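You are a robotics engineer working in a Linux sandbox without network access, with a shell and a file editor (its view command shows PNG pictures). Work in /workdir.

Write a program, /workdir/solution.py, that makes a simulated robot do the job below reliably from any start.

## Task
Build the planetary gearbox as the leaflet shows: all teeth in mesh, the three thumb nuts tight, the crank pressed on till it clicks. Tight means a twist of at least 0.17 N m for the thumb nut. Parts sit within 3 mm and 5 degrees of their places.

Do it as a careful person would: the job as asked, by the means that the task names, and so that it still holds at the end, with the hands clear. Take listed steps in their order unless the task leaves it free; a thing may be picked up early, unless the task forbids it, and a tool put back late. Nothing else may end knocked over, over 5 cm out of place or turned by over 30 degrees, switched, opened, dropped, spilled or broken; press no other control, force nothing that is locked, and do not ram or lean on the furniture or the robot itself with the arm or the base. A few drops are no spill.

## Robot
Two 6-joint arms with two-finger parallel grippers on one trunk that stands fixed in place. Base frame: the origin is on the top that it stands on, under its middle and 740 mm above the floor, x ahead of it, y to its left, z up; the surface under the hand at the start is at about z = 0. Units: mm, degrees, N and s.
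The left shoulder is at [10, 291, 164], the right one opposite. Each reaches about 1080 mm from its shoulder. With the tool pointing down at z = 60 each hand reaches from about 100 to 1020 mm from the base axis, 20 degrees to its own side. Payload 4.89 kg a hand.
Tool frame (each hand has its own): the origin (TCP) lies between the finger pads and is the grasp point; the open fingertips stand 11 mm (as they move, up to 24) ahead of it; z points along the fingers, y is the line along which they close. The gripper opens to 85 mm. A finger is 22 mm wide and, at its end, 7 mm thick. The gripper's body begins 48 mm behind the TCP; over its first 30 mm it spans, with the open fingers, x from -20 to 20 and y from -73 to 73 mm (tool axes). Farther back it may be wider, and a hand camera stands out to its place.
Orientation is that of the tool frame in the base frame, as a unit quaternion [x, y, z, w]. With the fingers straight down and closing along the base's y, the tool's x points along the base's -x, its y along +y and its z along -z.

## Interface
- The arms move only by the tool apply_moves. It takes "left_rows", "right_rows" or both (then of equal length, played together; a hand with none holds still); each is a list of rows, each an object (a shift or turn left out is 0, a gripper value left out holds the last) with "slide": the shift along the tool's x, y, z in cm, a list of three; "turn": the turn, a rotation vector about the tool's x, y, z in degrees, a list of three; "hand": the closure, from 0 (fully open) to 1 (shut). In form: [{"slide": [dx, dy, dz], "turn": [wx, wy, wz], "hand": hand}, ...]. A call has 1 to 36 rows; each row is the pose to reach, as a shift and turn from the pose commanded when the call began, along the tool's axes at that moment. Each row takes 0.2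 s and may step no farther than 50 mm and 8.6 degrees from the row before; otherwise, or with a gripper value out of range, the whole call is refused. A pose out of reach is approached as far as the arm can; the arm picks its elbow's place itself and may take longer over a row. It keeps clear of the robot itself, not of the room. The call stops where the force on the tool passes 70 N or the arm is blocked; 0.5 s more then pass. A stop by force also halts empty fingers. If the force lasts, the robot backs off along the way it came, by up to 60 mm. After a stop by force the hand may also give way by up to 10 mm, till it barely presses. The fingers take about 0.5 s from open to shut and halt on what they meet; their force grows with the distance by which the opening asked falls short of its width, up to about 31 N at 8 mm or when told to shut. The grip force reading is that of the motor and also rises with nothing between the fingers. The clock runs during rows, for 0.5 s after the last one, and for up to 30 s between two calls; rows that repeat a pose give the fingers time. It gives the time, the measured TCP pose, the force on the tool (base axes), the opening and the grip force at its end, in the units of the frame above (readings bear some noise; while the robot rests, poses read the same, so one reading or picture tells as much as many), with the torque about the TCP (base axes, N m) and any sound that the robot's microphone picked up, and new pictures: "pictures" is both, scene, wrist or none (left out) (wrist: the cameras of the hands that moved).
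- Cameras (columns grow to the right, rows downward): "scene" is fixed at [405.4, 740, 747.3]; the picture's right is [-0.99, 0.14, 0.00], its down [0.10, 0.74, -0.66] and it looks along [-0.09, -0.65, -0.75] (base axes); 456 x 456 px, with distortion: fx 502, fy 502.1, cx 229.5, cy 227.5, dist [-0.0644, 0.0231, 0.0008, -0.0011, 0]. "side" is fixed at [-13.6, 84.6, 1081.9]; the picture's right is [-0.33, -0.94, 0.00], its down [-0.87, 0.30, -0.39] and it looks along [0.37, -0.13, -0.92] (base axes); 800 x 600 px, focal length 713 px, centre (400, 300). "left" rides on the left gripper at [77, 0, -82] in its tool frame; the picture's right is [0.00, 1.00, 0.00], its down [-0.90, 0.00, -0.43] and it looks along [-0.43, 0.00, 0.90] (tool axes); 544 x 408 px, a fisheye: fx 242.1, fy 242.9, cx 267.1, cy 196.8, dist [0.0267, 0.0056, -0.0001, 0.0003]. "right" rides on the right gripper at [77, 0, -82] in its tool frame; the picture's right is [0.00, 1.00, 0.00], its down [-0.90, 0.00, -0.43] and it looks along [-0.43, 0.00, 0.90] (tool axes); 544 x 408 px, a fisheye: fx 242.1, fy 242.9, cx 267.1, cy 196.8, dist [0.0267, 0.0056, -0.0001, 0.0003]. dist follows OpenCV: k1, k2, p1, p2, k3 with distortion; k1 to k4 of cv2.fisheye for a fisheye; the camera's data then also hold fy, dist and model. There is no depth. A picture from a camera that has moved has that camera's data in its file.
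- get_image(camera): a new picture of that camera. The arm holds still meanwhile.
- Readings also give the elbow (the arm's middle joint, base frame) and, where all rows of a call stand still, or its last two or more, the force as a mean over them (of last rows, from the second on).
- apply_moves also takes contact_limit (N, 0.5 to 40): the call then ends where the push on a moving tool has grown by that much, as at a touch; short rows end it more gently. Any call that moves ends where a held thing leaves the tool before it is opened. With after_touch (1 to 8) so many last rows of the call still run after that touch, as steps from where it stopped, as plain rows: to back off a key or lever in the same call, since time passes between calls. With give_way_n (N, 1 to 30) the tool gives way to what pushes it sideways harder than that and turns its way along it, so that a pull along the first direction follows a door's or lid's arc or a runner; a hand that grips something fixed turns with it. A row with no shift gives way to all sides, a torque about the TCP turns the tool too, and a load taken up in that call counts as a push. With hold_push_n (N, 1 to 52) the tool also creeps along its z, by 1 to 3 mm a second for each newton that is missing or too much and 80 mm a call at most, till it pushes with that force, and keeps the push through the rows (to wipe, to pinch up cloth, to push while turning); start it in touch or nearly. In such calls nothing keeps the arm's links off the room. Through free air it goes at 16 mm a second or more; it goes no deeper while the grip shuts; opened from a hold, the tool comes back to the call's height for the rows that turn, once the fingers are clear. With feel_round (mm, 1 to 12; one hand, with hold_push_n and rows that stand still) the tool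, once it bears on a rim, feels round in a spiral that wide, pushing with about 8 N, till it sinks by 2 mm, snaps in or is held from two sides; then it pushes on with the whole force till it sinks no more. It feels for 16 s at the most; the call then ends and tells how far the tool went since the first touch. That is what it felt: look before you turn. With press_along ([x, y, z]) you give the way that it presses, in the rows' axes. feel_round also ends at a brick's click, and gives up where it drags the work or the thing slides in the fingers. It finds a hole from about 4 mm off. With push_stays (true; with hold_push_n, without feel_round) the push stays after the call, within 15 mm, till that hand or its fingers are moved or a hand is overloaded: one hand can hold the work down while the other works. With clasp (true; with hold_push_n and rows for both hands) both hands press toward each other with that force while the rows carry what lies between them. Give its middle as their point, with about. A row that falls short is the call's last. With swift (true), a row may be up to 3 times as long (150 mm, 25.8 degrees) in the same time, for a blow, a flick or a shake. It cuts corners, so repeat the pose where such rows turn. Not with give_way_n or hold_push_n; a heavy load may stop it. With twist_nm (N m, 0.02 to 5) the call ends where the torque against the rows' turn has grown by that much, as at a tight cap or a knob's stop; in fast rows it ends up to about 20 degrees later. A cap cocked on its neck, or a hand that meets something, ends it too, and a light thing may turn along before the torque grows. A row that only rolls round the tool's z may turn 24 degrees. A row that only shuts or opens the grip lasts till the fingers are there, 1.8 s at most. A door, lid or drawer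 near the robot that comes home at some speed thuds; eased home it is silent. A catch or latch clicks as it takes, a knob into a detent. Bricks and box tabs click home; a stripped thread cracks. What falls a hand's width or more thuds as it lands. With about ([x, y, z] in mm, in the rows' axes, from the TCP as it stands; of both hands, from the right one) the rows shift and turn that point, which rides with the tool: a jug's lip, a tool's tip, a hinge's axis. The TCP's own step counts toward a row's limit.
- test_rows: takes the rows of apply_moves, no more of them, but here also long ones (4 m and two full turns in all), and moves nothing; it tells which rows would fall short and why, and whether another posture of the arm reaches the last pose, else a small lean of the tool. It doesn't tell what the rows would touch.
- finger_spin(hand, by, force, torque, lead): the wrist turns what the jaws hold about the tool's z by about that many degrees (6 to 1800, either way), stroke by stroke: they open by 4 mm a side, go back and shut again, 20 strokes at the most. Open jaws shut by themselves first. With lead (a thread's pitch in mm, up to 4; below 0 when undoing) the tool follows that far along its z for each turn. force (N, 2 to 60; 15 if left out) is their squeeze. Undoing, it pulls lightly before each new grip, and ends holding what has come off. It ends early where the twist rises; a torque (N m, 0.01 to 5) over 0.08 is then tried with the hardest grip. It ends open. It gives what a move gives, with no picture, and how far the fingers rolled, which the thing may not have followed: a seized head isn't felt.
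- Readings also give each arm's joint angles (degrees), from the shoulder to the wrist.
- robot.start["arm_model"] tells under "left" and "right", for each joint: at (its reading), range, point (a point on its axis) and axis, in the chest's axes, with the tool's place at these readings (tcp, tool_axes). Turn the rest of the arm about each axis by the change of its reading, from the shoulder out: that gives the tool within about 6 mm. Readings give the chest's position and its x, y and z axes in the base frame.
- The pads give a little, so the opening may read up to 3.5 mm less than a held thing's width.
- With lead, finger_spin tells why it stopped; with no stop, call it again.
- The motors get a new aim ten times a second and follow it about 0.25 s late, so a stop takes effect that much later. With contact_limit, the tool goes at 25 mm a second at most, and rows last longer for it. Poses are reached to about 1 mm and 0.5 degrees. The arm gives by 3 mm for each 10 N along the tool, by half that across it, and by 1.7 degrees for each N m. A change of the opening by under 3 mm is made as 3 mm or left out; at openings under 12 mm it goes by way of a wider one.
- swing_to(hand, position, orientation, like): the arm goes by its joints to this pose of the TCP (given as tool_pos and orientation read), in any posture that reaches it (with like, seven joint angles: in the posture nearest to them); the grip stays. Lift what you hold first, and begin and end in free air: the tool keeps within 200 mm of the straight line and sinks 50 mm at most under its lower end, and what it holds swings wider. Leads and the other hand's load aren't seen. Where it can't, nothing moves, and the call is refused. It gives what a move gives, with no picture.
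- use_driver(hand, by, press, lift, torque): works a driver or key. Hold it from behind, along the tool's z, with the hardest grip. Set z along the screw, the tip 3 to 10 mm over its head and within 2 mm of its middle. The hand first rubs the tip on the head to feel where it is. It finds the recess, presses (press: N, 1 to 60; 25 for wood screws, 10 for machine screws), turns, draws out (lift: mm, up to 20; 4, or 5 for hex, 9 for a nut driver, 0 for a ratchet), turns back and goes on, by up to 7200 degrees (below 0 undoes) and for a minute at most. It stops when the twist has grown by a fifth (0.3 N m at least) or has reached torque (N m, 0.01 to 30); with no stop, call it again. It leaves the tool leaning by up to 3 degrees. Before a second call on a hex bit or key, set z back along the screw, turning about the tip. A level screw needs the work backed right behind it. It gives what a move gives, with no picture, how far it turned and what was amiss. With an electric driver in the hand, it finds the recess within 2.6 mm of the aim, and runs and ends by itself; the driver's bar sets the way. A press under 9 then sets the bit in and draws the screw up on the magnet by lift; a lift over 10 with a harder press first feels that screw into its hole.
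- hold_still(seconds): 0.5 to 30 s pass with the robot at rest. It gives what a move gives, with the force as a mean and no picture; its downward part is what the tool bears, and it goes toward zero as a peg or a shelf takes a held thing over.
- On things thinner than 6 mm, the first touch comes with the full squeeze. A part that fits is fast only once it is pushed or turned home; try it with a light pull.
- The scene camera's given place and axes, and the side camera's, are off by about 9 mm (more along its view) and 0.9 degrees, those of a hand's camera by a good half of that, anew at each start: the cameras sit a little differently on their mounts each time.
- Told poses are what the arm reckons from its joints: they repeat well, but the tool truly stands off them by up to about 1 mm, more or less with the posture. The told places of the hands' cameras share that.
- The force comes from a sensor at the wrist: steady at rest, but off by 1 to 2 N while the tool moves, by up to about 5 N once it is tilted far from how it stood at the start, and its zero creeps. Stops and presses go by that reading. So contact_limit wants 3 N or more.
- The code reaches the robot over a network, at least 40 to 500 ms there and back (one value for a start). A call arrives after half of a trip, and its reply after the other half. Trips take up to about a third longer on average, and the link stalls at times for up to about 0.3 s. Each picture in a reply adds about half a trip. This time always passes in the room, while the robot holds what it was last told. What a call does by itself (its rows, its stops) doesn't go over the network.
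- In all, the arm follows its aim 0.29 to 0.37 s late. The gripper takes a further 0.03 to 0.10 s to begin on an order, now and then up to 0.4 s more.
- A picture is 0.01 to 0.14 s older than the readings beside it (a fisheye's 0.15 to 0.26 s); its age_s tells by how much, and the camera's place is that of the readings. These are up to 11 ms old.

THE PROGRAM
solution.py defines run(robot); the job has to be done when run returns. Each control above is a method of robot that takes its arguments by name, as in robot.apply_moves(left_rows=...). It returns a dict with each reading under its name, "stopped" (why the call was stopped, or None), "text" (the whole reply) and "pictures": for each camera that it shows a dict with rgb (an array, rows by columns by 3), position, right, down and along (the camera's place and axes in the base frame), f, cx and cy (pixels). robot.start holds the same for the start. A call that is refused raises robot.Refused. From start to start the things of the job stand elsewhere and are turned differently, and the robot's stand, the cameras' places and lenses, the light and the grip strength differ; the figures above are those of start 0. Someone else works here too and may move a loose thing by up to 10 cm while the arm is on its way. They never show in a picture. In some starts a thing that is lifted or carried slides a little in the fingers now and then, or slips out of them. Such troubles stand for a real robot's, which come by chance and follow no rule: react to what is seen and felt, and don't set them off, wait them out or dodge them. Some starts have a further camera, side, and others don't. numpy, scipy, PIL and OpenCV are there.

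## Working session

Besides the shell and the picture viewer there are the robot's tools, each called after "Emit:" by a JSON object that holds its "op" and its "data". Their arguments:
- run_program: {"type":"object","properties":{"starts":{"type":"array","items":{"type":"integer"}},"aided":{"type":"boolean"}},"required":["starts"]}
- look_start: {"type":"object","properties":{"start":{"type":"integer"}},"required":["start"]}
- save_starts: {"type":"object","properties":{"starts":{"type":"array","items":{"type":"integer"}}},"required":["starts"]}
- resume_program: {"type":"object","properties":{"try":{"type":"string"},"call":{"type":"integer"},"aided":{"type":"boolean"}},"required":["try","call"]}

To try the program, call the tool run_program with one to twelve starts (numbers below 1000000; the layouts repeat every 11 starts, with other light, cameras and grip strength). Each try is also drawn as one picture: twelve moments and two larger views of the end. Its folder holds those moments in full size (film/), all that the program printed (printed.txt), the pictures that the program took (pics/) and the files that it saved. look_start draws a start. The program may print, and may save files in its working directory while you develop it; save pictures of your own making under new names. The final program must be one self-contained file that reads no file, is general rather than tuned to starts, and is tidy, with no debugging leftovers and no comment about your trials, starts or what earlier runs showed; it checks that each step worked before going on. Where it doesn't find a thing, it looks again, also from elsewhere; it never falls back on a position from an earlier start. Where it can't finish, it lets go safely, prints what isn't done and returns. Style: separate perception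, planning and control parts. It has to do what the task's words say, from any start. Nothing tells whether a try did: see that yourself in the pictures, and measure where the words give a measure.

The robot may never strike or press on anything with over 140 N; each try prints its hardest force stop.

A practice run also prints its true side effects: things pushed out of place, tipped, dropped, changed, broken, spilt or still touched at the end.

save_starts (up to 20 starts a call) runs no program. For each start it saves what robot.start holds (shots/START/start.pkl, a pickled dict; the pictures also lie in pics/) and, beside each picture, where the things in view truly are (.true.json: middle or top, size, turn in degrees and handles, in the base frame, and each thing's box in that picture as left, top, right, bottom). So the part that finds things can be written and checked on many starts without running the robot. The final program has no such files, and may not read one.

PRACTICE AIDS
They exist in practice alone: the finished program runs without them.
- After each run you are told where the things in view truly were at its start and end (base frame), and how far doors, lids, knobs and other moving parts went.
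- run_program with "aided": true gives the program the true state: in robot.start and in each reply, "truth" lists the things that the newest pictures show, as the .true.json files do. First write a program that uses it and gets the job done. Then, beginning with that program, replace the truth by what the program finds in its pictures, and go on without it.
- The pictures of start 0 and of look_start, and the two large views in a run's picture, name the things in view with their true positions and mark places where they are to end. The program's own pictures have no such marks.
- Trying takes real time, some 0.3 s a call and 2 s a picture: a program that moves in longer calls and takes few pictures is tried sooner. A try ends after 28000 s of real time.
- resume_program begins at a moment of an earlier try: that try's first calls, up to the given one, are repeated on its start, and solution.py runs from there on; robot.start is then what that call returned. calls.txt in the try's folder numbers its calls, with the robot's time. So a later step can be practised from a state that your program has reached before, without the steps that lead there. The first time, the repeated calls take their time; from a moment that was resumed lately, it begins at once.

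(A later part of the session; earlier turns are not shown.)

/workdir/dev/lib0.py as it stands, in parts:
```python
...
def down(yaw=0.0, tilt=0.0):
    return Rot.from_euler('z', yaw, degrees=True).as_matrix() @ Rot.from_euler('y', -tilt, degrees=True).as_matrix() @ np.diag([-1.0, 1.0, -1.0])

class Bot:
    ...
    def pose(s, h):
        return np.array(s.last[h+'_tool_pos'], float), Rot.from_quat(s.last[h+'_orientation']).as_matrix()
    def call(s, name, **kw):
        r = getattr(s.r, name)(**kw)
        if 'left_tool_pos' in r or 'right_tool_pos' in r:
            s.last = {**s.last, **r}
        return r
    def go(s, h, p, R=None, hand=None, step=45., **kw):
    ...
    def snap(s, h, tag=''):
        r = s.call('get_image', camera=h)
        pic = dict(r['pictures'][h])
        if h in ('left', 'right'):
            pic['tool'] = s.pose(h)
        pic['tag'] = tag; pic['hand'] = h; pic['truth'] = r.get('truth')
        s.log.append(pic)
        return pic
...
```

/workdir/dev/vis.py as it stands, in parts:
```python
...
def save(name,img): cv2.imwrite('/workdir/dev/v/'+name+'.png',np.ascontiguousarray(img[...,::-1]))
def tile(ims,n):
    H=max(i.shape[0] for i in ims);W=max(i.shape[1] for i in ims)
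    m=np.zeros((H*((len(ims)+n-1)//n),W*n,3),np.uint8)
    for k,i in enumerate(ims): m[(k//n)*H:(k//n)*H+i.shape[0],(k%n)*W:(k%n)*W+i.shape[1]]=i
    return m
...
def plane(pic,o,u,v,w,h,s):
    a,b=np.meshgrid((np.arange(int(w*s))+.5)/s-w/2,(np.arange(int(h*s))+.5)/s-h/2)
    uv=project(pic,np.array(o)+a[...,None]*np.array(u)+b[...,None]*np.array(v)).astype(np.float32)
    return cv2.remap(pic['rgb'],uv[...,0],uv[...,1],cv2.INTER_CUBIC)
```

View /workdir/dev/v/leaf.png

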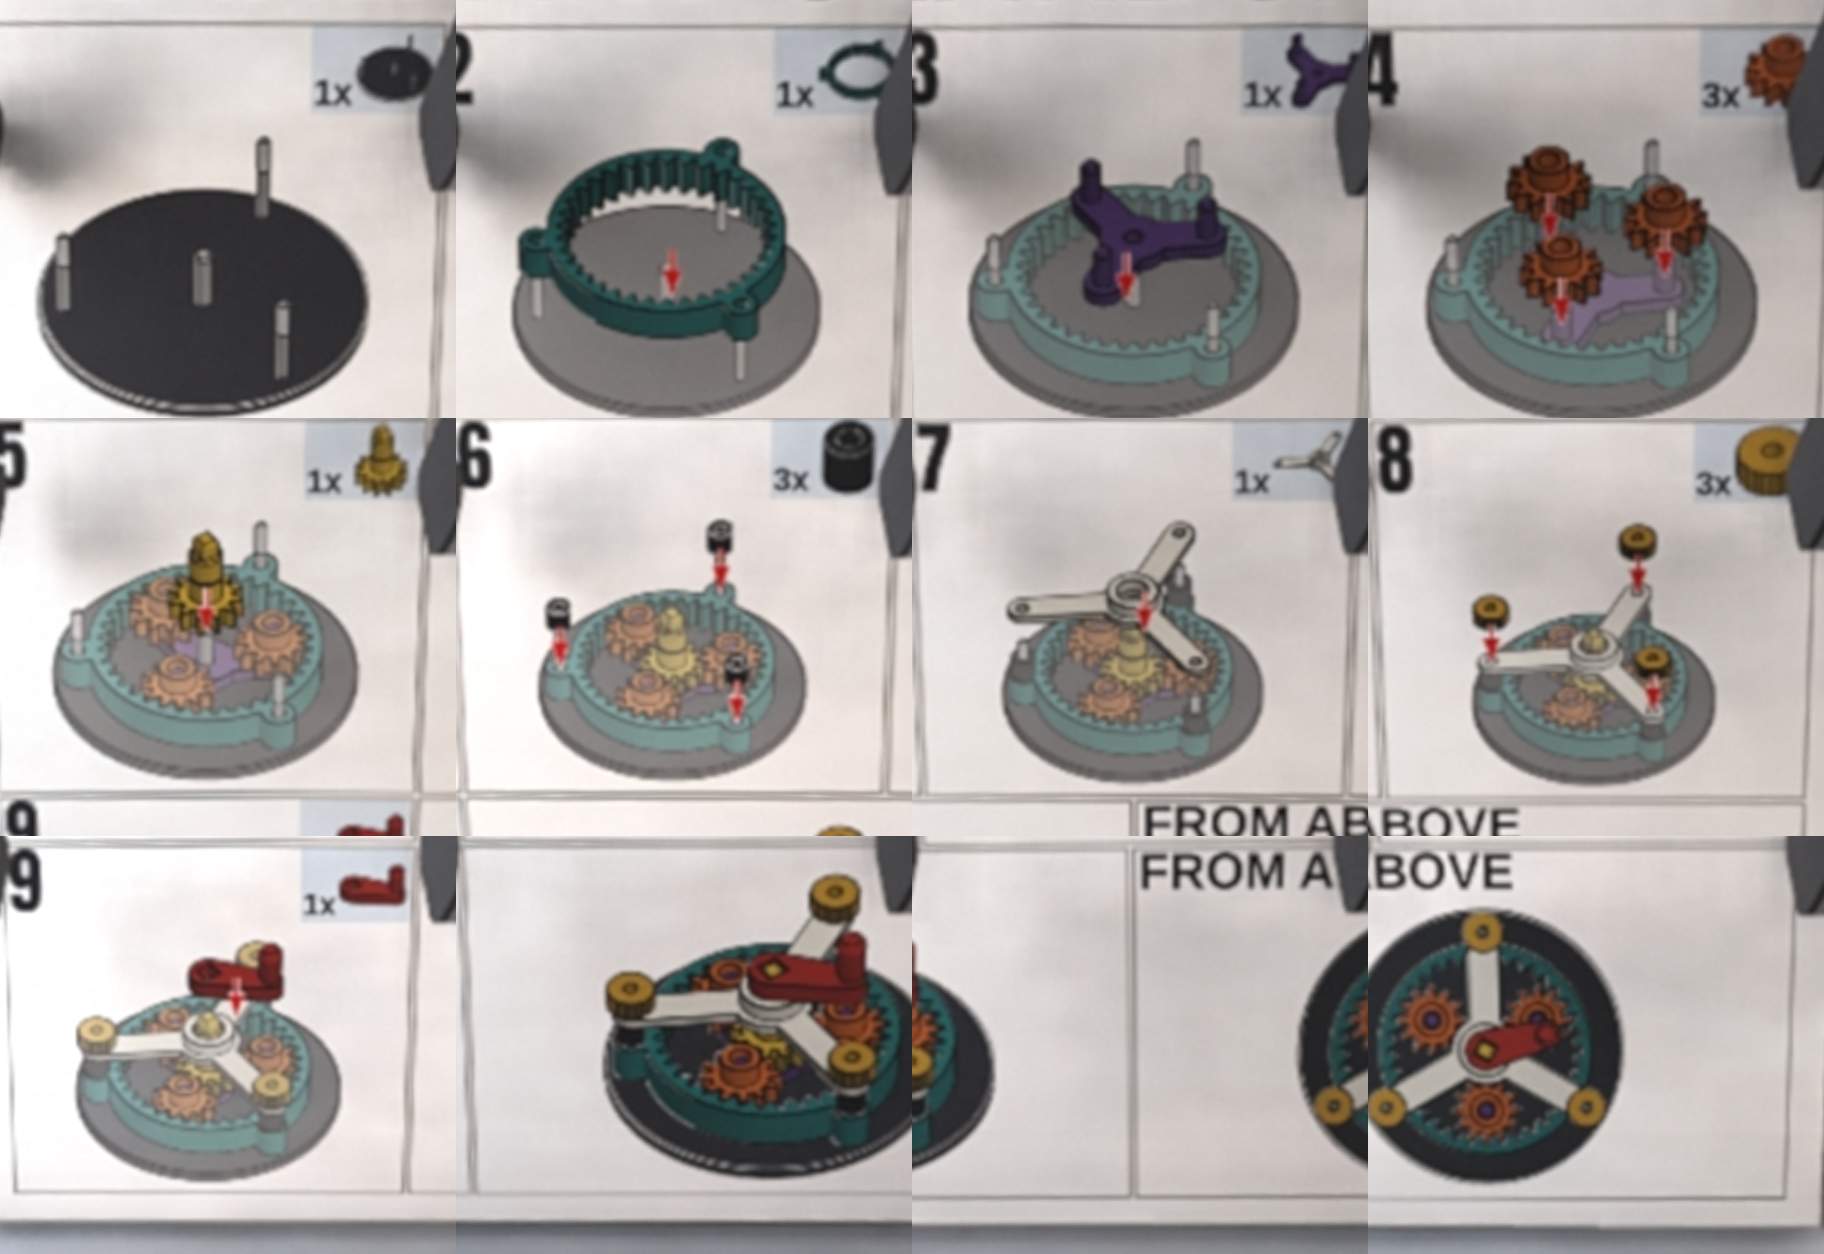

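```bash
cd /workdir
cat dev/lib0.py > solution.py; cat >> solution.py <<'EOF'

def run(robot):
    b = Bot(robot)
    T = robot.start['truth']
    if isinstance(T, dict): T = T['things']
    def th(n,k=0): return [t for t in T if t['name']==n][k]
    b.go('right', [400,-415,300], down(0))
    b.go('left', [400,200,300], down(0))
    def orbit(h, t, z):
        c = np.array([*t['centre'][:2], 0.])
        b.go(h, c+[0,0,150], down(0))
        for yaw in (-120,-60,0,60,120):
            R = down(yaw)
            f = -R[:,0]
            b.go(h, c+[0,0,z], R); b.snap(h, t['name'])
            if yaw in (-120,0,120):
                b.go(h, c+f*70+[0,0,z], R); b.snap(h, t['name']+' top')
                b.go(h, c+[0,0,z], R)
        b.go(h, c+[0,0,150], down(0))
    orbit('left', th('ring gear'), 50)
    orbit('left', th('planet carrier'), 45)
    orbit('left', th('planet gear',0), 40)
    orbit('left', th('sun gear'), 68)
    orbit('left', th('gearbox base'), 75)
    b.go('left', [400,300,300], down(0))
    orbit('right', th('gearbox base'), 75)
    orbit('right', th('spacer',1), 30)
    orbit('right', th('bearing bridge'), 30)
    orbit('right', th('thumb nut',1), 30)
    orbit('right', th('crank'), 38)
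    b.save()
EOF
python3 -c "
import pickle
for s in range(20):
    st=pickle.load(open(f'shots/{s}/start.pkl','rb'))
    print(s,[(p['f'],p['fy'],p['cx'],p['cy'],list(map(float,p['dist']))[:2],p['age_s']) for k,p in st['pictures'].items() if k in('left','right')], st['arm_model']['left']['point'][0], (st['pictures']['left']['position']-st['left_tool_pos']).round(1))
"
```

```text
0 [(242.1, 242.9, 267.1, 196.8, [0.0267, 0.0056], 0.229), (242.1, 242.9, 267.1, 196.8, [0.0267, 0.0056], 0.24)] [60.0, 420.0, 0.0] [-76.7   0.3  81.8]
1 [(242.1, 242.9, 267.1, 196.8, [0.0267, 0.0056], 0.167), (242.1, 242.9, 267.1, 196.8, [0.0267, 0.0056], 0.18)] [60.0, 420.0, 0.0] [-77.    0.4  82.2]
2 [(242.1, 242.9, 267.1, 196.8, [0.0267, 0.0056], 0.183), (242.1, 242.9, 267.1, 196.8, [0.0267, 0.0056], 0.199)] [60.0, 420.0, 0.0] [-76.9  -0.1  82.1]
3 [(242.1, 242.9, 267.1, 196.8, [0.0267, 0.0056], 0.182), (242.1, 242.9, 267.1, 196.8, [0.0267, 0.0056], 0.198)] [60.0, 420.0, 0.0] [-76.7  -0.2  82. ]
4 [(242.1, 242.9, 267.1, 196.8, [0.0267, 0.0056], 0.199), (242.1, 242.9, 267.1, 196.8, [0.0267, 0.0056], 0.209)] [60.0, 420.0, 0.0] [-76.6  -0.1  82. ]
5 [(242.1, 242.9, 267.1, 196.8, [0.0267, 0.0056], 0.2), (242.1, 242.9, 267.1, 196.8, [0.0267, 0.0056], 0.215)] [60.0, 420.0, 0.0] [-77.    0.1  82.1]
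6 [(242.1, 242.9, 267.1, 196.8, [0.0267, 0.0056], 0.222), (242.1, 242.9, 267.1, 196.8, [0.0267, 0.0056], 0.206)] [60.0, 420.0, 0.0] [-74.4  -0.2  77. ]
7 [(242.1, 242.9, 267.1, 196.8, [0.0267, 0.0056], 0.222), (242.1, 242.9, 267.1, 196.8, [0.0267, 0.0056], 0.208)] [60.0, 420.0, 0.0] [-77.    0.5  82. ]
8 [(242.1, 242.9, 267.1, 196.8, [0.0267, 0.0056], 0.179), (242.1, 242.9, 267.1, 196.8, [0.0267, 0.0056], 0.156)] [60.0, 420.0, 0.0] [-76.9   0.   82.2]
9 [(242.1, 242.9, 267.1, 196.8, [0.0267, 0.0056], 0.234), (242.1, 242.9, 267.1, 196.8, [0.0267, 0.0056], 0.211)] [60.0, 420.0, 0.0] [-76.6  -0.2  81.9]
10 [(242.1, 242.9, 267.1, 196.8, [0.0267, 0.0056], 0.207), (242.1, 242.9, 267.1, 196.8, [0.0267, 0.0056], 0.197)] [60.0, 420.0, 0.0] [-76.6  -0.2  82.1]
11 [(242.1, 242.9, 267.1, 196.8, [0.0267, 0.0056], 0.194), (242.1, 242.9, 267.1, 196.8, [0.0267, 0.0056], 0.254)] [60.0, 420.0, 0.0] [-76.7  -0.1  82.1]
12 [(242.1, 242.9, 267.1, 196.8, [0.0267, 0.0056], 0.251), (242.1, 242.9, 267.1, 196.8, [0.0267, 0.0056], 0.169)] [60.0, 420.0, 0.0] [-77.1  -0.2  82. ]
13 [(242.1, 242.9, 267.1, 196.8, [0.0267, 0.0056], 0.169), (242.1, 242.9, 267.1, 196.8, [0.0267, 0.0056], 0.223)] [60.0, 420.0, 0.0] [-77.1   0.   81.8]
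14 [(242.1, 242.9, 267.1, 196.8, [0.0267, 0.0056], 0.218), (242.1, 242.9, 267.1, 196.8, [0.0267, 0.0056], 0.186)] [60.0, 420.0, 0.0] [-77.    0.4  82.2]
15 [(242.1, 242.9, 267.1, 196.8, [0.0267, 0.0056], 0.199), (242.1, 242.9, 267.1, 196.8, [0.0267, 0.0056], 0.231)] [60.0, 420.0, 0.0] [-77.3   0.5  82. ]
16 [(242.1, 242.9, 267.1, 196.8, [0.0267, 0.0056], 0.235), (242.1, 242.9, 267.1, 196.8, [0.0267, 0.0056], 0.214)] [60.0, 420.0, 0.0] [-76.8   0.   81.7]
17 [(242.1, 242.9, 267.1, 196.8, [0.0267, 0.0056], 0.248), (242.1, 242.9, 267.1, 196.8, [0.0267, 0.0056], 0.194)] [60.0, 420.0, 0.0] [-77.1   0.   81.8]
18 [(242.1, 242.9, 267.1, 196.8, [0.0267, 0.0056], 0.151), (242.1, 242.9, 267.1, 196.8, [0.0267, 0.0056], 0.25)] [60.0, 420.0, 0.0] [-76.8   0.2  81.9]
19 [(242.1, 242.9, 267.1, 196.8, [0.0267, 0.0056], 0.156), (242.1, 242.9, 267.1, 196.8, [0.0267, 0.0056], 0.195)] [60.0, 420.0, 0.0] [-76.8   0.   81.7]
```

Emit:
{"op": "run_program", "data": {"starts": [0], "aided": true}}

```text
start 0: the program ran to its end; ended at 243 s after 213 calls; force stops 0; side effects: none; picture: runs/003_start0/film.png
truly, at the start (base frame, mm): gearbox base middle [270.0, -40.0, 29.0], turned -129.0 degrees; ring gear middle [228.0, 211.0, 10.0], turned -87.0 degrees; planet carrier middle [278.0, 391.0, 14.0], turned 121.0 degrees; planet gear middle [364.0, 120.0, 12.0], turned 125.0 degrees; planet gear middle [458.0, -52.0, 12.0], turned 120.0 degrees; planet gear middle [425.0, 222.0, 12.0], turned -76.0 degrees; sun gear middle [483.0, 331.0, 26.0], turned 122.0 degrees; spacer middle [277.0, -308.0, 8.0], turned -152.0 degrees; spacer middle [439.0, -453.0, 8.0], turned -97.0 degrees; spacer middle [230.0, -285.0, 8.0], turned -114.0 degrees; bearing bridge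 middle [374.0, -323.0, 7.0], turned 96.0 degrees; thumb nut middle [457.0, 53.0, 7.0], turned 112.0 degrees; thumb nut middle [235.0, -406.0, 7.0], turned 118.0 degrees; thumb nut middle [453.0, -155.0, 7.0], turned -26.0 degrees; crank middle [197.0, -214.0, 10.0], turned -153.0 degrees; gearbox leaflet middle [624.0, -52.0, 133.0], turned -86.0 degrees
truly, at the end (base frame, mm): gearbox base middle [270.0, -40.0, 29.0], turned -129.0 degrees; ring gear middle [228.0, 211.0, 10.0], turned -87.0 degrees; planet carrier middle [278.0, 391.0, 14.0], turned 121.0 degrees; planet gear middle [364.0, 120.0, 12.0], turned 125.0 degrees; planet gear middle [458.0, -52.0, 12.0], turned 120.0 degrees; planet gear middle [425.0, 222.0, 12.0], turned -76.0 degrees; sun gear middle [483.0, 331.0, 26.0], turned 122.0 degrees; spacer middle [277.0, -308.0, 8.0], turned -152.0 degrees; spacer middle [439.0, -453.0, 8.0], turned -97.0 degrees; spacer middle [230.0, -285.0, 8.0], turned -114.0 degrees; bearing bridge middle [374.0, -323.0, 7.0], turned 96.0 degrees; thumb nut middle [457.0, 53.0, 7.0], turned 112.0 degrees; thumb nut middle [235.0, -406.0, 7.0], turned 118.0 degrees; thumb nut middle [453.0, -155.0, 7.0], turned -26.0 degrees; crank middle [197.0, -214.0, 10.0], turned -153.0 degrees
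```

```bash
cd /workdir/dev; python3 -c "
from vis import *
st=pickle.load(open('../shots/6/start.pkl','rb'))
for h in ('left','right'):
    p=st['pictures'][h]; print(p['position']-st[h+'_tool_pos'],p['along'],p['right'])
L=pickle.load(open('../runs/003_start0/log.pkl','rb'))
print(len(L))
for i in (3,11,19,27): print(L[i]['tag'],L[i]['tool'][0])
save('a',tile([L[i]['rgb'] for i in (3,4,11,19,27,35)],3))
"
```

```text
[-74.4  -0.2  77. ] [ 0.4298 -0.0019 -0.9029] [ 6.0e-04  1.0e+00 -1.7e-03]
[-76.7   0.8  81.5] [ 4.290e-01  8.000e-04 -9.034e-01] [7.0e-04 1.0e+00 1.2e-03]
80
ring gear [228.1 211.   49.7]
planet carrier [278.4 391.2  58.8]
planet gear [364.  119.3  40.4]
sun gear [482.7 330.7  67.7]
```

View /workdir/dev/v/a.png

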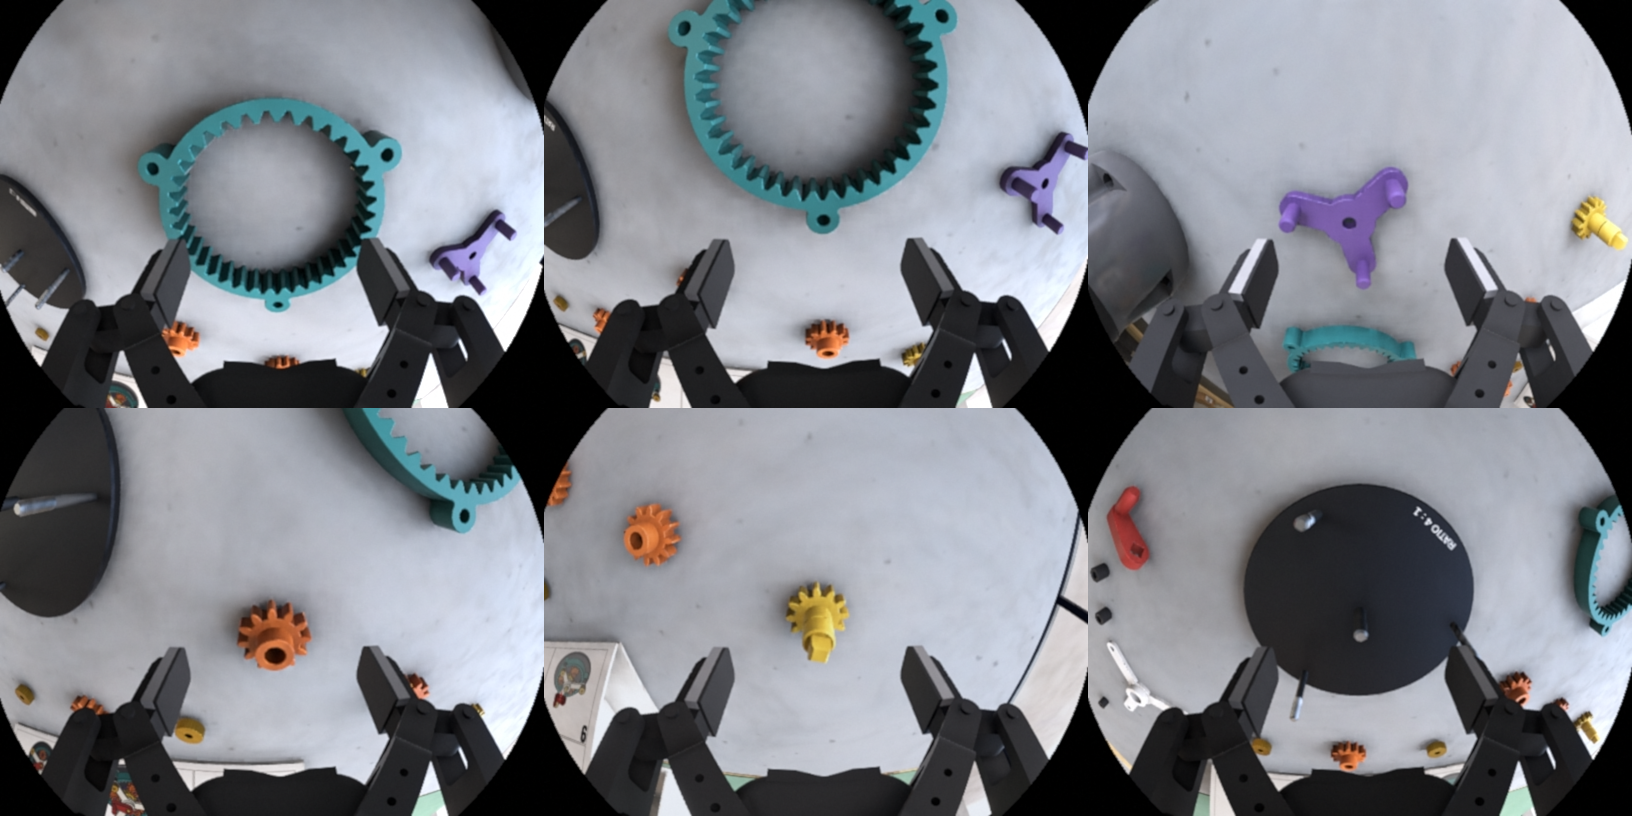

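```bash
cd /workdir/dev; cat >> vis.py <<'EOF'
def aim(pic,P,w,n=300):
    """pinhole zoom toward point P covering w mm"""
    P=np.array(P,float); z=P-pic['position']; z/=np.linalg.norm(z)
    x=np.cross(z,[0,0,1.]) if abs(z[2])<0.995 else -np.array(pic['right']); x/=np.linalg.norm(x); y=np.cross(z,x)
    return plane(pic,P,x,y,w,w,n/w)
EOF
python3 -c "
from vis import *
L=pickle.load(open('../runs/003_start0/log.pkl','rb'))
ims=[]
for k,P,w in ((2,[364,120,12],60),(3,[483,331,26],75),(6,[439,-453,8],36),(8,[235,-406,7],40),(9,[197,-214,10],80)):
    for j in (1,2,3,5,6):
        ims.append(aim(L[k*8+j],P,w,280))
save('a',tile(ims,5))
"
```

```text
(no output)
```

View /workdir/dev/v/a.png

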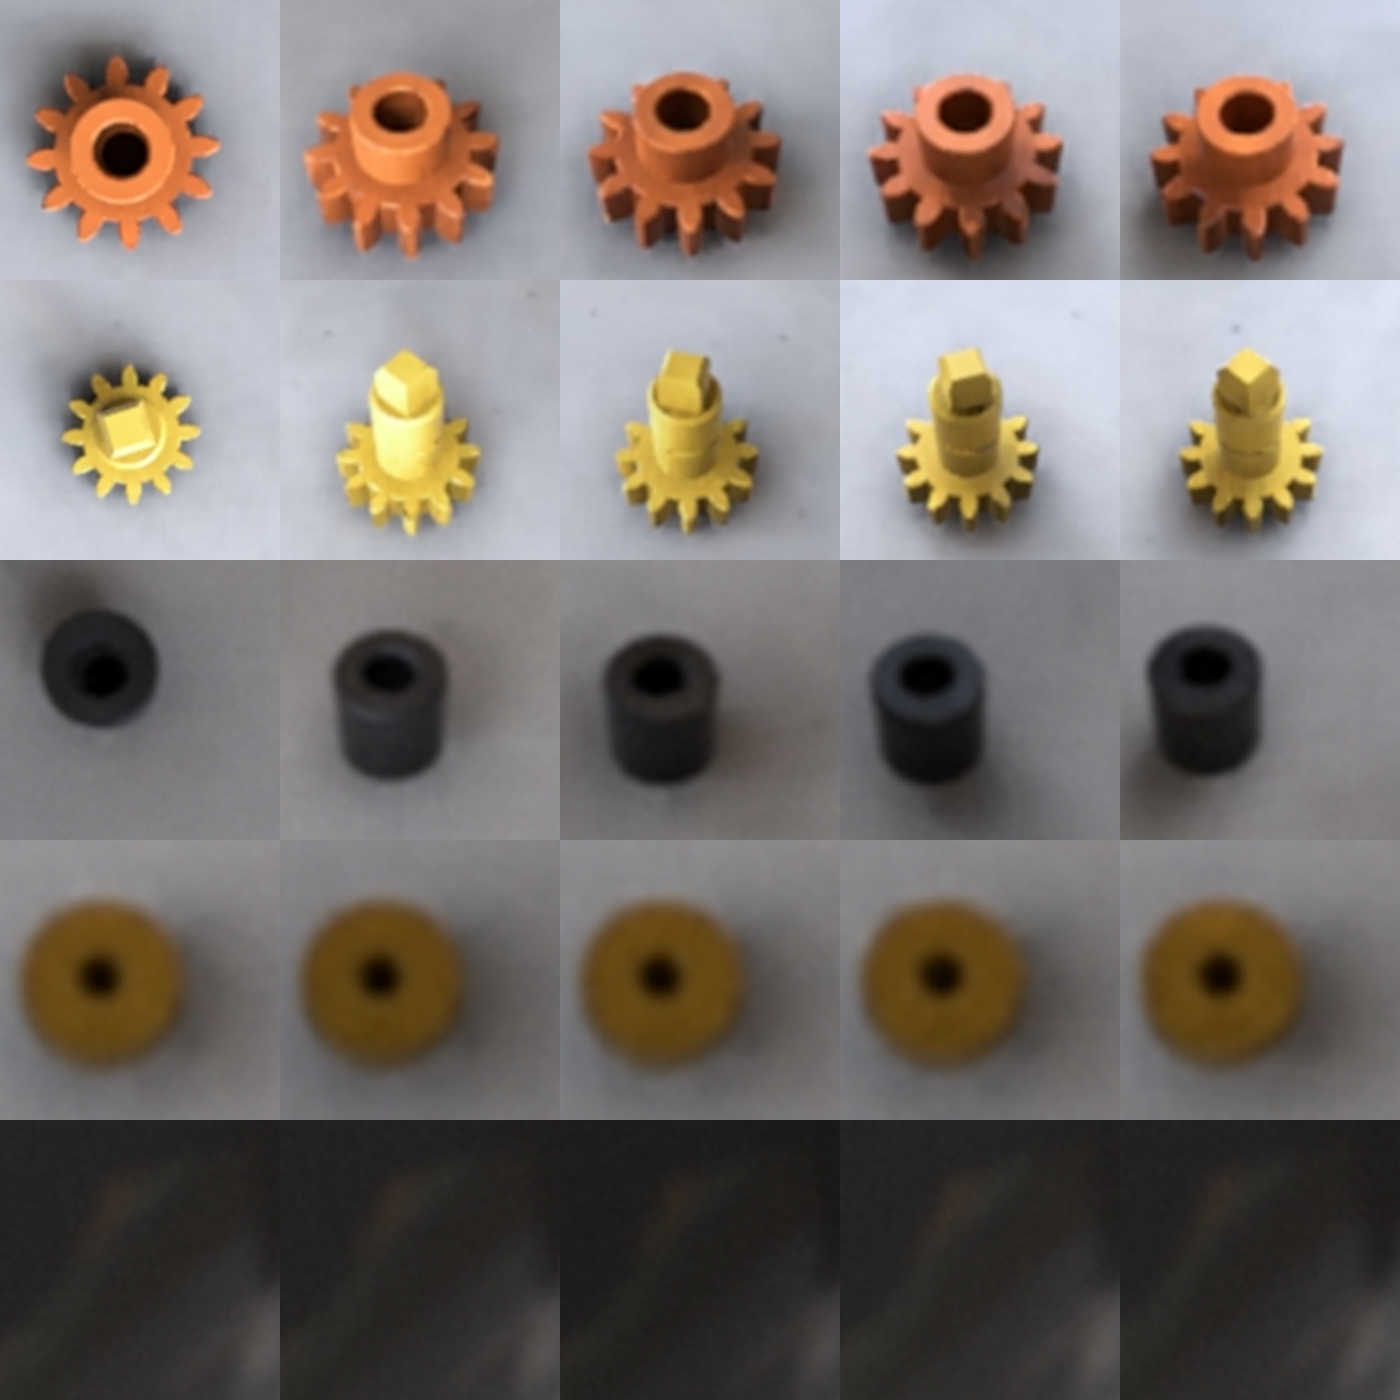

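```bash
cd /workdir/dev; python3 -c "
from vis import *
from scipy.spatial.transform import Rotation as Rot
L=pickle.load(open('../runs/003_start0/log.pkl','rb'))
for i in list(range(8,16))+list(range(56,80)):
    R=L[i]['tool'][1]; print(i,L[i]['tag'],L[i]['tool'][0],np.degrees(np.arctan2(-R[1,0],-R[0,0])).round(1),R[:,2].round(2))
"; cat ../runs/003_start0/printed.txt | head; tail -52 ../runs/003_start0/calls.txt | head -20
```

```text
8 planet carrier [278.4 391.3  58.9] -104.7 [ 0.01  0.01 -1.  ]
9 planet carrier top [278.3 391.2  58.9] -104.7 [ 0.01  0.01 -1.  ]
10 planet carrier [278.4 391.2  58.8] -104.2 [ 0.01  0.01 -1.  ]
11 planet carrier [278.4 391.2  58.8] -103.2 [ 0.01  0.01 -1.  ]
12 planet carrier top [348.4 391.4  44.3] 0.5 [-0.01 -0.01 -1.  ]
13 planet carrier [292.6 391.6  44.5] 4.8 [ 0.  0. -1.]
14 planet carrier [292.6 391.6  44.5] 4.7 [ 0.  0. -1.]
15 planet carrier top [292.6 391.6  44.5] 4.7 [ 0.  0. -1.]
56 bearing bridge [ 374.1 -322.6   30.7] -119.9 [-0.01  0.01 -1.  ]
57 bearing bridge top [ 339.5 -383.2   29.5] -119.7 [ 0.01  0.   -1.  ]
58 bearing bridge [ 374.1 -323.    29.9] -60.1 [ 0.    0.01 -1.  ]
59 bearing bridge [ 374.2 -322.3   30.6] 0.2 [-0. -0. -1.]
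60 bearing bridge top [ 443.5 -324.    29.2] 0.1 [-0.01 -0.   -1.  ]
61 bearing bridge [ 374.6 -322.7   29.9] 60.4 [-0.  0. -1.]
62 bearing bridge [ 374.1 -323.    30.3] 119.8 [-0. -0. -1.]
63 bearing bridge top [ 338.4 -262.5   30. ] 120.0 [ 0. -0. -1.]
64 thumb nut [ 245.6 -400.1  140.6] -8.4 [ 0.  0. -1.]
65 thumb nut top [ 245.5 -400.   140.7] -8.4 [ 0.  0. -1.]
66 thumb nut [ 245.5 -400.   140.7] -8.4 [ 0.  0. -1.]
67 thumb nut [ 245.5 -400.   140.7] -8.4 [ 0.  0. -1.]
68 thumb nut top [ 245.7 -400.1  139.8] -8.4 [ 0.  0. -1.]
69 thumb nut [ 245.6 -400.1  139.8] -8.4 [ 0.  0. -1.]
70 thumb nut [ 245.6 -400.1  134.9] -3.1 [ 0.  0. -1.]
71 thumb nut top [ 245.6 -400.1  134.9] -3.1 [ 0.  0. -1.]
72 crank [ 243.7 -394.8  134.8] -3.1 [ 0.  0. -1.]
73 crank top [ 243.7 -394.8  134.8] -3.1 [ 0.  0. -1.]
74 crank [ 243.7 -394.8  134.8] -3.1 [ 0.  0. -1.]
75 crank [ 243.7 -394.8  134.8] -3.1 [ 0.  0. -1.]
76 crank top [ 243.7 -394.8  134.8] -3.1 [ 0.  0. -1.]
77 crank [ 243.7 -394.8  134.8] -3.1 [ 0.  0. -1.]
78 crank [ 243.6 -393.7  134.9] -2.1 [ 0.  0. -1.]
79 crank top [ 243.6 -393.7  134.9] -2.1 [ 0.  0. -1.]
162 203.2 s get_image
163 204.4 s apply_moves
164 206.7 s apply_moves
165 206.8 s get_image
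166 209.2 s apply_moves
167 209.2 s get_image
168 210.4 s apply_moves
169 210.5 s get_image
170 211.7 s apply_moves
171 215.4 s apply_moves
172 217.0 s apply_moves
173 218.1 s apply_moves
174 218.2 s get_image
175 219.2 s apply_moves
176 219.3 s get_image
177 220.2 s apply_moves
178 221.2 s apply_moves
179 221.3 s get_image
180 222.3 s apply_moves
181 222.4 s get_image
```

View /workdir/runs/003_start0/film.png

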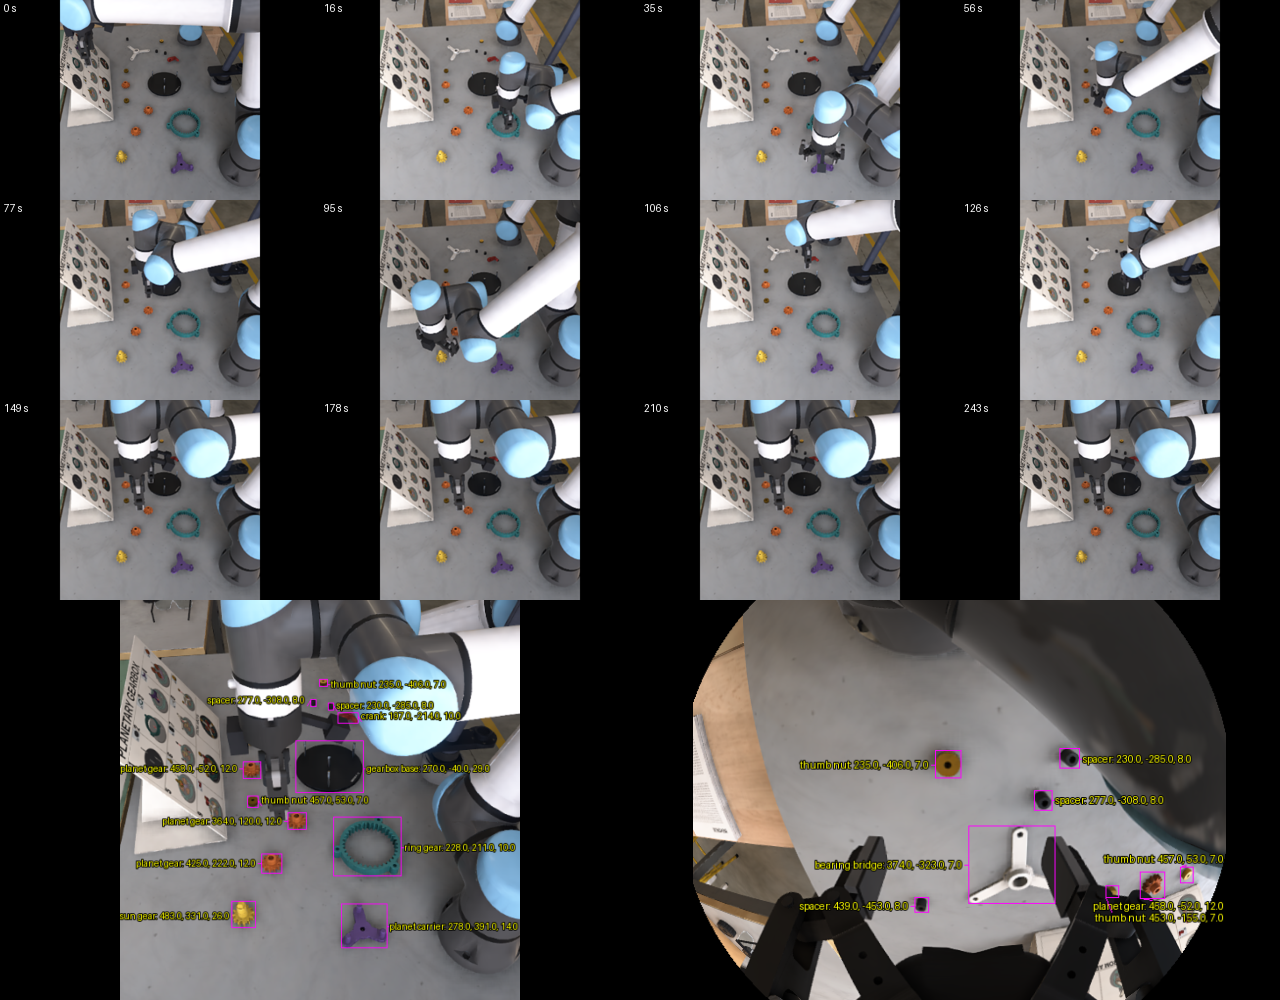

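```bash
cd /workdir; cat dev/lib0.py > solution.py; cat >> solution.py <<'EOF'

def rows_for(b,h,poses):
    p0,R0=b.pose(h)
    return [dict(slide=list(R0.T@(np.array(p,float)-p0)/10), turn=list(Rot.from_matrix(R0.T@R).as_rotvec(degrees=True))) for p,R in poses]
def yaw(R): return np.degrees(np.arctan2(-R[1,0],-R[0,0]))
def run(robot):
    b = Bot(robot)
    b.go('right', [400,-415,300], down(0))
    b.go('left', [400,300,300], down(0))
    t0=time.time()
    for poses in ([([235,-406,150],down(0)),([235,-406,20],down(0))],[([300,-406,150],down(90)),([235,-406,150],down(90)),([235,-406,20],down(90))],[([300,-406,150],down(-90)),([300,-406,150],down(-170)),([235,-406,20],down(-170))],[([400,0,100],down(0))],[([400,250,200],down(0))],[([1400,0,100],down(0))]):
        r=robot.test_rows(right_rows=rows_for(b,'right',poses)); print({k:v for k,v in r.items() if k!='truth'}, time.time()-t0)
    # precision
    h='right'
    tgt=np.array([300.,-100,120]); 
    for i in range(4):
        r=b.go(h,tgt,down(0)); p,R=b.pose(h); print(r['clock'],p-tgt,Rot.from_matrix(R@down(0).T).as_rotvec(degrees=True).round(2),r[h+'_contact_force'])
        r=b.call('hold_still',seconds=0.5); p,R=b.pose(h); print('  still',p-tgt,Rot.from_matrix(R@down(0).T).as_rotvec(degrees=True).round(2),r[h+'_contact_force'],r[h+'_wrist_torque'])
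    print('small steps')
    for ax in range(3):
      for d in (0.2,0.2,0.2,0.2,-0.2,-0.2,-0.2,-0.2,1,1,-1,-1,0,0):
        s=[0,0,0]; s[ax]=d/10
        p0,R0=b.pose(h)
        r=b.call('apply_moves',right_rows=[dict(slide=s),dict(slide=s)]); p,R=b.pose(h); print(ax,d,(R0.T@(p-p0)).round(2),r[h+'_contact_force'])
    for hd in (0.1,0.2,0.3,0.4,0.5,0.6,0.7,0.8,0.85,0.9,0.95,1.0,0.9,0.7,0.5):
        r=b.call('apply_moves',right_rows=[dict(hand=hd)]); print(hd,r['clock'],r['right_grip_width'],r['right_gripper_force'])
        b.snap(h,f'hand {hd}')
    b.save()
EOF
```

```text
(no output)
```

Emit:
{"op": "run_program", "data": {"starts": [0]}}

```text
start 0: the program ran to its end; ended at 80 s after 88 calls; force stops 0; side effects: none; picture: runs/004_start0/film.png
truly, at the start (base frame, mm): gearbox base middle [270.0, -40.0, 29.0], turned -129.0 degrees; ring gear middle [228.0, 211.0, 10.0], turned -87.0 degrees; planet carrier middle [278.0, 391.0, 14.0], turned 121.0 degrees; planet gear middle [364.0, 120.0, 12.0], turned 125.0 degrees; planet gear middle [458.0, -52.0, 12.0], turned 120.0 degrees; planet gear middle [425.0, 222.0, 12.0], turned -76.0 degrees; sun gear middle [483.0, 331.0, 26.0], turned 122.0 degrees; spacer middle [277.0, -308.0, 8.0], turned -152.0 degrees; spacer middle [439.0, -453.0, 8.0], turned -97.0 degrees; spacer middle [230.0, -285.0, 8.0], turned -114.0 degrees; bearing bridge middle [374.0, -323.0, 7.0], turned 96.0 degrees; thumb nut middle [457.0, 53.0, 7.0], turned 112.0 degrees; thumb nut middle [235.0, -406.0, 7.0], turned 118.0 degrees; thumb nut middle [453.0, -155.0, 7.0], turned -26.0 degrees; crank middle [197.0, -214.0, 10.0], turned -153.0 degrees; gearbox leaflet middle [624.0, -52.0, 133.0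], turned -86.0 degrees
truly, at the end (base frame, mm): gearbox base middle [270.0, -40.0, 29.0], turned -129.0 degrees; ring gear middle [228.0, 211.0, 10.0], turned -87.0 degrees; planet carrier middle [278.0, 391.0, 14.0], turned 121.0 degrees; planet gear middle [364.0, 120.0, 12.0], turned 125.0 degrees; planet gear middle [458.0, -52.0, 12.0], turned 120.0 degrees; planet gear middle [425.0, 222.0, 12.0], turned -76.0 degrees; sun gear middle [483.0, 331.0, 26.0], turned 122.0 degrees; spacer middle [277.0, -308.0, 8.0], turned -152.0 degrees; spacer middle [439.0, -453.0, 8.0], turned -97.0 degrees; spacer middle [230.0, -285.0, 8.0], turned -114.0 degrees; bearing bridge middle [374.0, -323.0, 7.0], turned 96.0 degrees; thumb nut middle [457.0, 53.0, 7.0], turned 112.0 degrees; thumb nut middle [235.0, -406.0, 7.0], turned 118.0 degrees; thumb nut middle [453.0, -155.0, 7.0], turned -26.0 degrees; crank middle [197.0, -214.0, 10.0], turned -153.0 degrees; gearbox leaflet middle [624.0, -52.0, 133.0], turned -86.0 degrees
 1: joint 3 at its end (1 is at the shoulder); short by 536.0 mm and 0.0 degrees; no clear posture reaches the last pose from here)', 'pictures': {}} 0.6324019432067871
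6.6 [-0.8  0.2  0.3] [-0.34  0.    0.  ] [0.1, -0.7, -0.1]
  still [-0.3  0.1  0.5] [0. 0. 0.] [-0.3, -0.5, -0.2] [0.07, -0.06, 0.0]
8.6 [ 0.6 -0.1  0.3] [0. 0. 0.] [-0.4, -0.7, -0.1]
  still [ 0.6 -0.1  0.3] [0. 0. 0.] [-0.4, -0.5, -0.2] [0.07, -0.06, 0.01]
10.7 [-0.6  0.  -0.7] [0. 0. 0.] [-0.2, -0.1, -0.3]
  still [-0.6  0.  -0.7] [0. 0. 0.] [0.0, -0.1, 0.0] [0.01, -0.02, 0.0]
12.7 [ 0.5 -0.2  0.2] [0. 0. 0.] [-0.2, -0.5, 0.2]
  still [ 0.5 -0.2  0.2] [0. 0. 0.] [-0.1, -0.5, -0.1] [0.08, -0.02, 0.01]
small steps
0 0.2 [0. 0. 0.] [-0.2, -0.8, -0.1]
0 0.2 [0. 0. 0.] [0.1, -0.8, 0.1]
0 0.2 [0.8 0.2 0. ] [0.0, -0.8, -0.1]
0 0.2 [0.  0.  0.1] [0.1, -0.8, 0.0]
0 -0.2 [0. 0. 0.] [0.1, -0.8, 0.1]
0 -0.2 [0. 0. 0.] [0.5, -0.8, 0.0]
0 -0.2 [0. 0. 0.] [0.1, -0.9, -0.2]
0 -0.2 [-0.9 -0.2  0.2] [0.1, -0.1, 0.1]
0 1 [ 1.1  0.2 -0.1] [0.1, -0.1, 0.4]
0 1 [ 1.   0.3 -0.1] [0.4, 0.2, 0.3]
0 -1 [-1.1 -0.2  0. ] [0.1, 0.0, 0.2]
0 -1 [-1.1 -0.1  0.1] [0.1, -0.2, 0.3]
0 0 [0.1 0.  0. ] [0.1, 0.1, 0.3]
0 0 [0. 0. 0.] [-0.2, -0.1, 0.2]
1 0.2 [0. 0. 0.] [0.1, -0.1, 0.1]
1 0.2 [0. 0. 0.] [-0.1, 0.0, 0.3]
1 0.2 [0. 0. 0.] [-0.1, -0.1, 0.3]
1 0.2 [-0.1  0.9  0.1] [-0.3, -0.6, 0.1]
1 -0.2 [ 0.   0.  -0.1] [-0.1, -0.7, 0.2]
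1 -0.2 [ 0.  -0.9  0. ] [-0.3, -0.8, 0.3]
1 -0.2 [0.  0.  0.1] [-0.1, -0.4, 0.7]
1 -0.2 [0. 0. 0.] [-0.3, -0.7, 0.4]
1 1 [-0.2  1.   0. ] [-0.3, -0.4, 0.4]
1 1 [ 0.9  1.  -0.1] [-0.5, -0.3, 0.3]
1 -1 [-0.7 -1.  -0.8] [-0.3, -0.4, -0.1]
1 -1 [ 0.2 -1.1  0.1] [-0.1, 0.2, -0.2]
1 0 [0.  0.  0.1] [-0.5, -0.1, 0.0]
1 0 [0. 0. 0.] [-0.2, -0.1, -0.2]
2 0.2 [-0.2 -0.1  0.9] [0.0, 0.2, 0.0]
2 0.2 [0. 0. 0.] [-0.1, 0.1, 0.1]
2 0.2 [0. 0. 0.] [-0.1, 0.2, -0.1]
2 0.2 [0. 0. 0.] [-0.1, -0.1, 0.0]
2 -0.2 [0. 0. 0.] [-0.1, 0.0, 0.0]
2 -0.2 [0. 0. 0.] [-0.2, 0.2, -0.1]
2 -0.2 [0. 0. 0.] [-0.1, 0.2, 0.1]
2 -0.2 [0. 0. 0.] [-0.5, 0.0, -0.1]
2 1 [0. 0. 0.] [0.0, -0.3, -0.1]
2 1 [0.3 0.  1.2] [-0.1, -0.3, 0.6]
2 -1 [-0.3  0.2 -1.3] [0.0, 0.0, 0.0]
2 -1 [ 0.1 -0.1 -0.8] [-0.2, -0.4, 0.0]
2 0 [0. 0. 0.] [-0.2, -0.6, 0.1]
2 0 [0. 0. 0.] [-0.2, -0.5, 0.1]
0.1 62.0 77.2 0.1
0.2 63.2 68.0 0.0
0.3 64.5 60.0 0.0
0.4 65.8 51.2 0.0
0.5 67.1 42.4 0.2
0.6 68.3 34.4 0.1
0.7 69.6 25.2 0.0
0.8 70.9 17.2 0.0
0.85 72.2 12.4 0.1
0.9 73.3 8.8 0.0
0.95 74.7 3.6 0.1
1.0 76.5 0.0 25.4
0.9 77.7 8.0 0.1
0.7 79.0 26.0 0.0
0.5 80.3 42.8 0.0
```

```bash
cd /workdir; head -6 runs/004_start0/printed.txt
```

```text
{'stopped': None, 'text': "right hand would fall short: row 1, 2 (row 1: the arm would meet the robot's body; short by 13.0 mm and 0.0 degrees; no clear posture reaches the last pose from here; it does with the tool turned by [-15.0, 0.0, 0.0] degrees about the base axes)", 'right hand would fall short': "row 1, 2 (row 1: the arm would meet the robot's body; short by 13.0 mm and 0.0 degrees; no clear posture reaches the last pose from here; it does with the tool turned by [-15.0, 0.0, 0.0] degrees about the base axes)", 'pictures': {}} 0.09694051742553711
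{'stopped': None, 'text': "right hand would fall short: row 2, 3 (row 2: the arm would meet the robot's body; short by 18.0 mm and 0.0 degrees; no clear posture reaches the last pose from here; it does with the tool turned by [-15.0, 0.0, 0.0] degrees about the base axes)", 'right hand would fall short': "row 2, 3 (row 2: the arm would meet the robot's body; short by 18.0 mm and 0.0 degrees; no clear posture reaches the last pose from here; it does with the tool turned by [-15.0, 0.0, 0.0] degrees about the base axes)", 'pictures': {}} 0.20461630821228027
{'stopped': None, 'text': "right hand would fall short: row 3 (row 3: the arm would meet the robot's body; short by 56.0 mm and 0.0 degrees; no clear posture reaches the last pose from here; it does with the tool turned by [-15.0, -3.0, 0.0] degrees about the base axes)", 'right hand would fall short': "row 3 (row 3: the arm would meet the robot's body; short by 56.0 mm and 0.0 degrees; no clear posture reaches the last pose from here; it does with the tool turned by [-15.0, -3.0, 0.0] degrees about the base axes)", 'pictures': {}} 0.31490588188171387
{'stopped': None, 'text': 'every row is in reach', 'every row is in reach': '', 'pictures': {}} 0.405454158782959
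{'stopped': None, 'text': 'right hand would fall short: row 1 (row 1: the arm would meet the other arm; short by 51.0 mm and 0.0 degrees; no clear posture reaches the last pose from here; it does with the tool turned by [21.0, 21.0, 0.0] degrees about the base axes)', 'right hand would fall short': 'row 1 (row 1: the arm would meet the other arm; short by 51.0 mm and 0.0 degrees; no clear posture reaches the last pose from here; it does with the tool turned by [21.0, 21.0, 0.0] degrees about the base axes)', 'pictures': {}} 0.5124490261077881
{'stopped': None, 'text': 'right hand would fall short: row 1 (row 1: joint 3 at its end (1 is at the shoulder); short by 536.0 mm and 0.0 degrees; no clear posture reaches the last pose from here)', 'right hand would fall short': 'row 1 (row 1: joint 3 at its end (1 is at the shoulder); short by 536.0 mm and 0.0 degrees; no clear posture reaches the last pose from here)', 'pictures': {}} 0.6324019432067871
```

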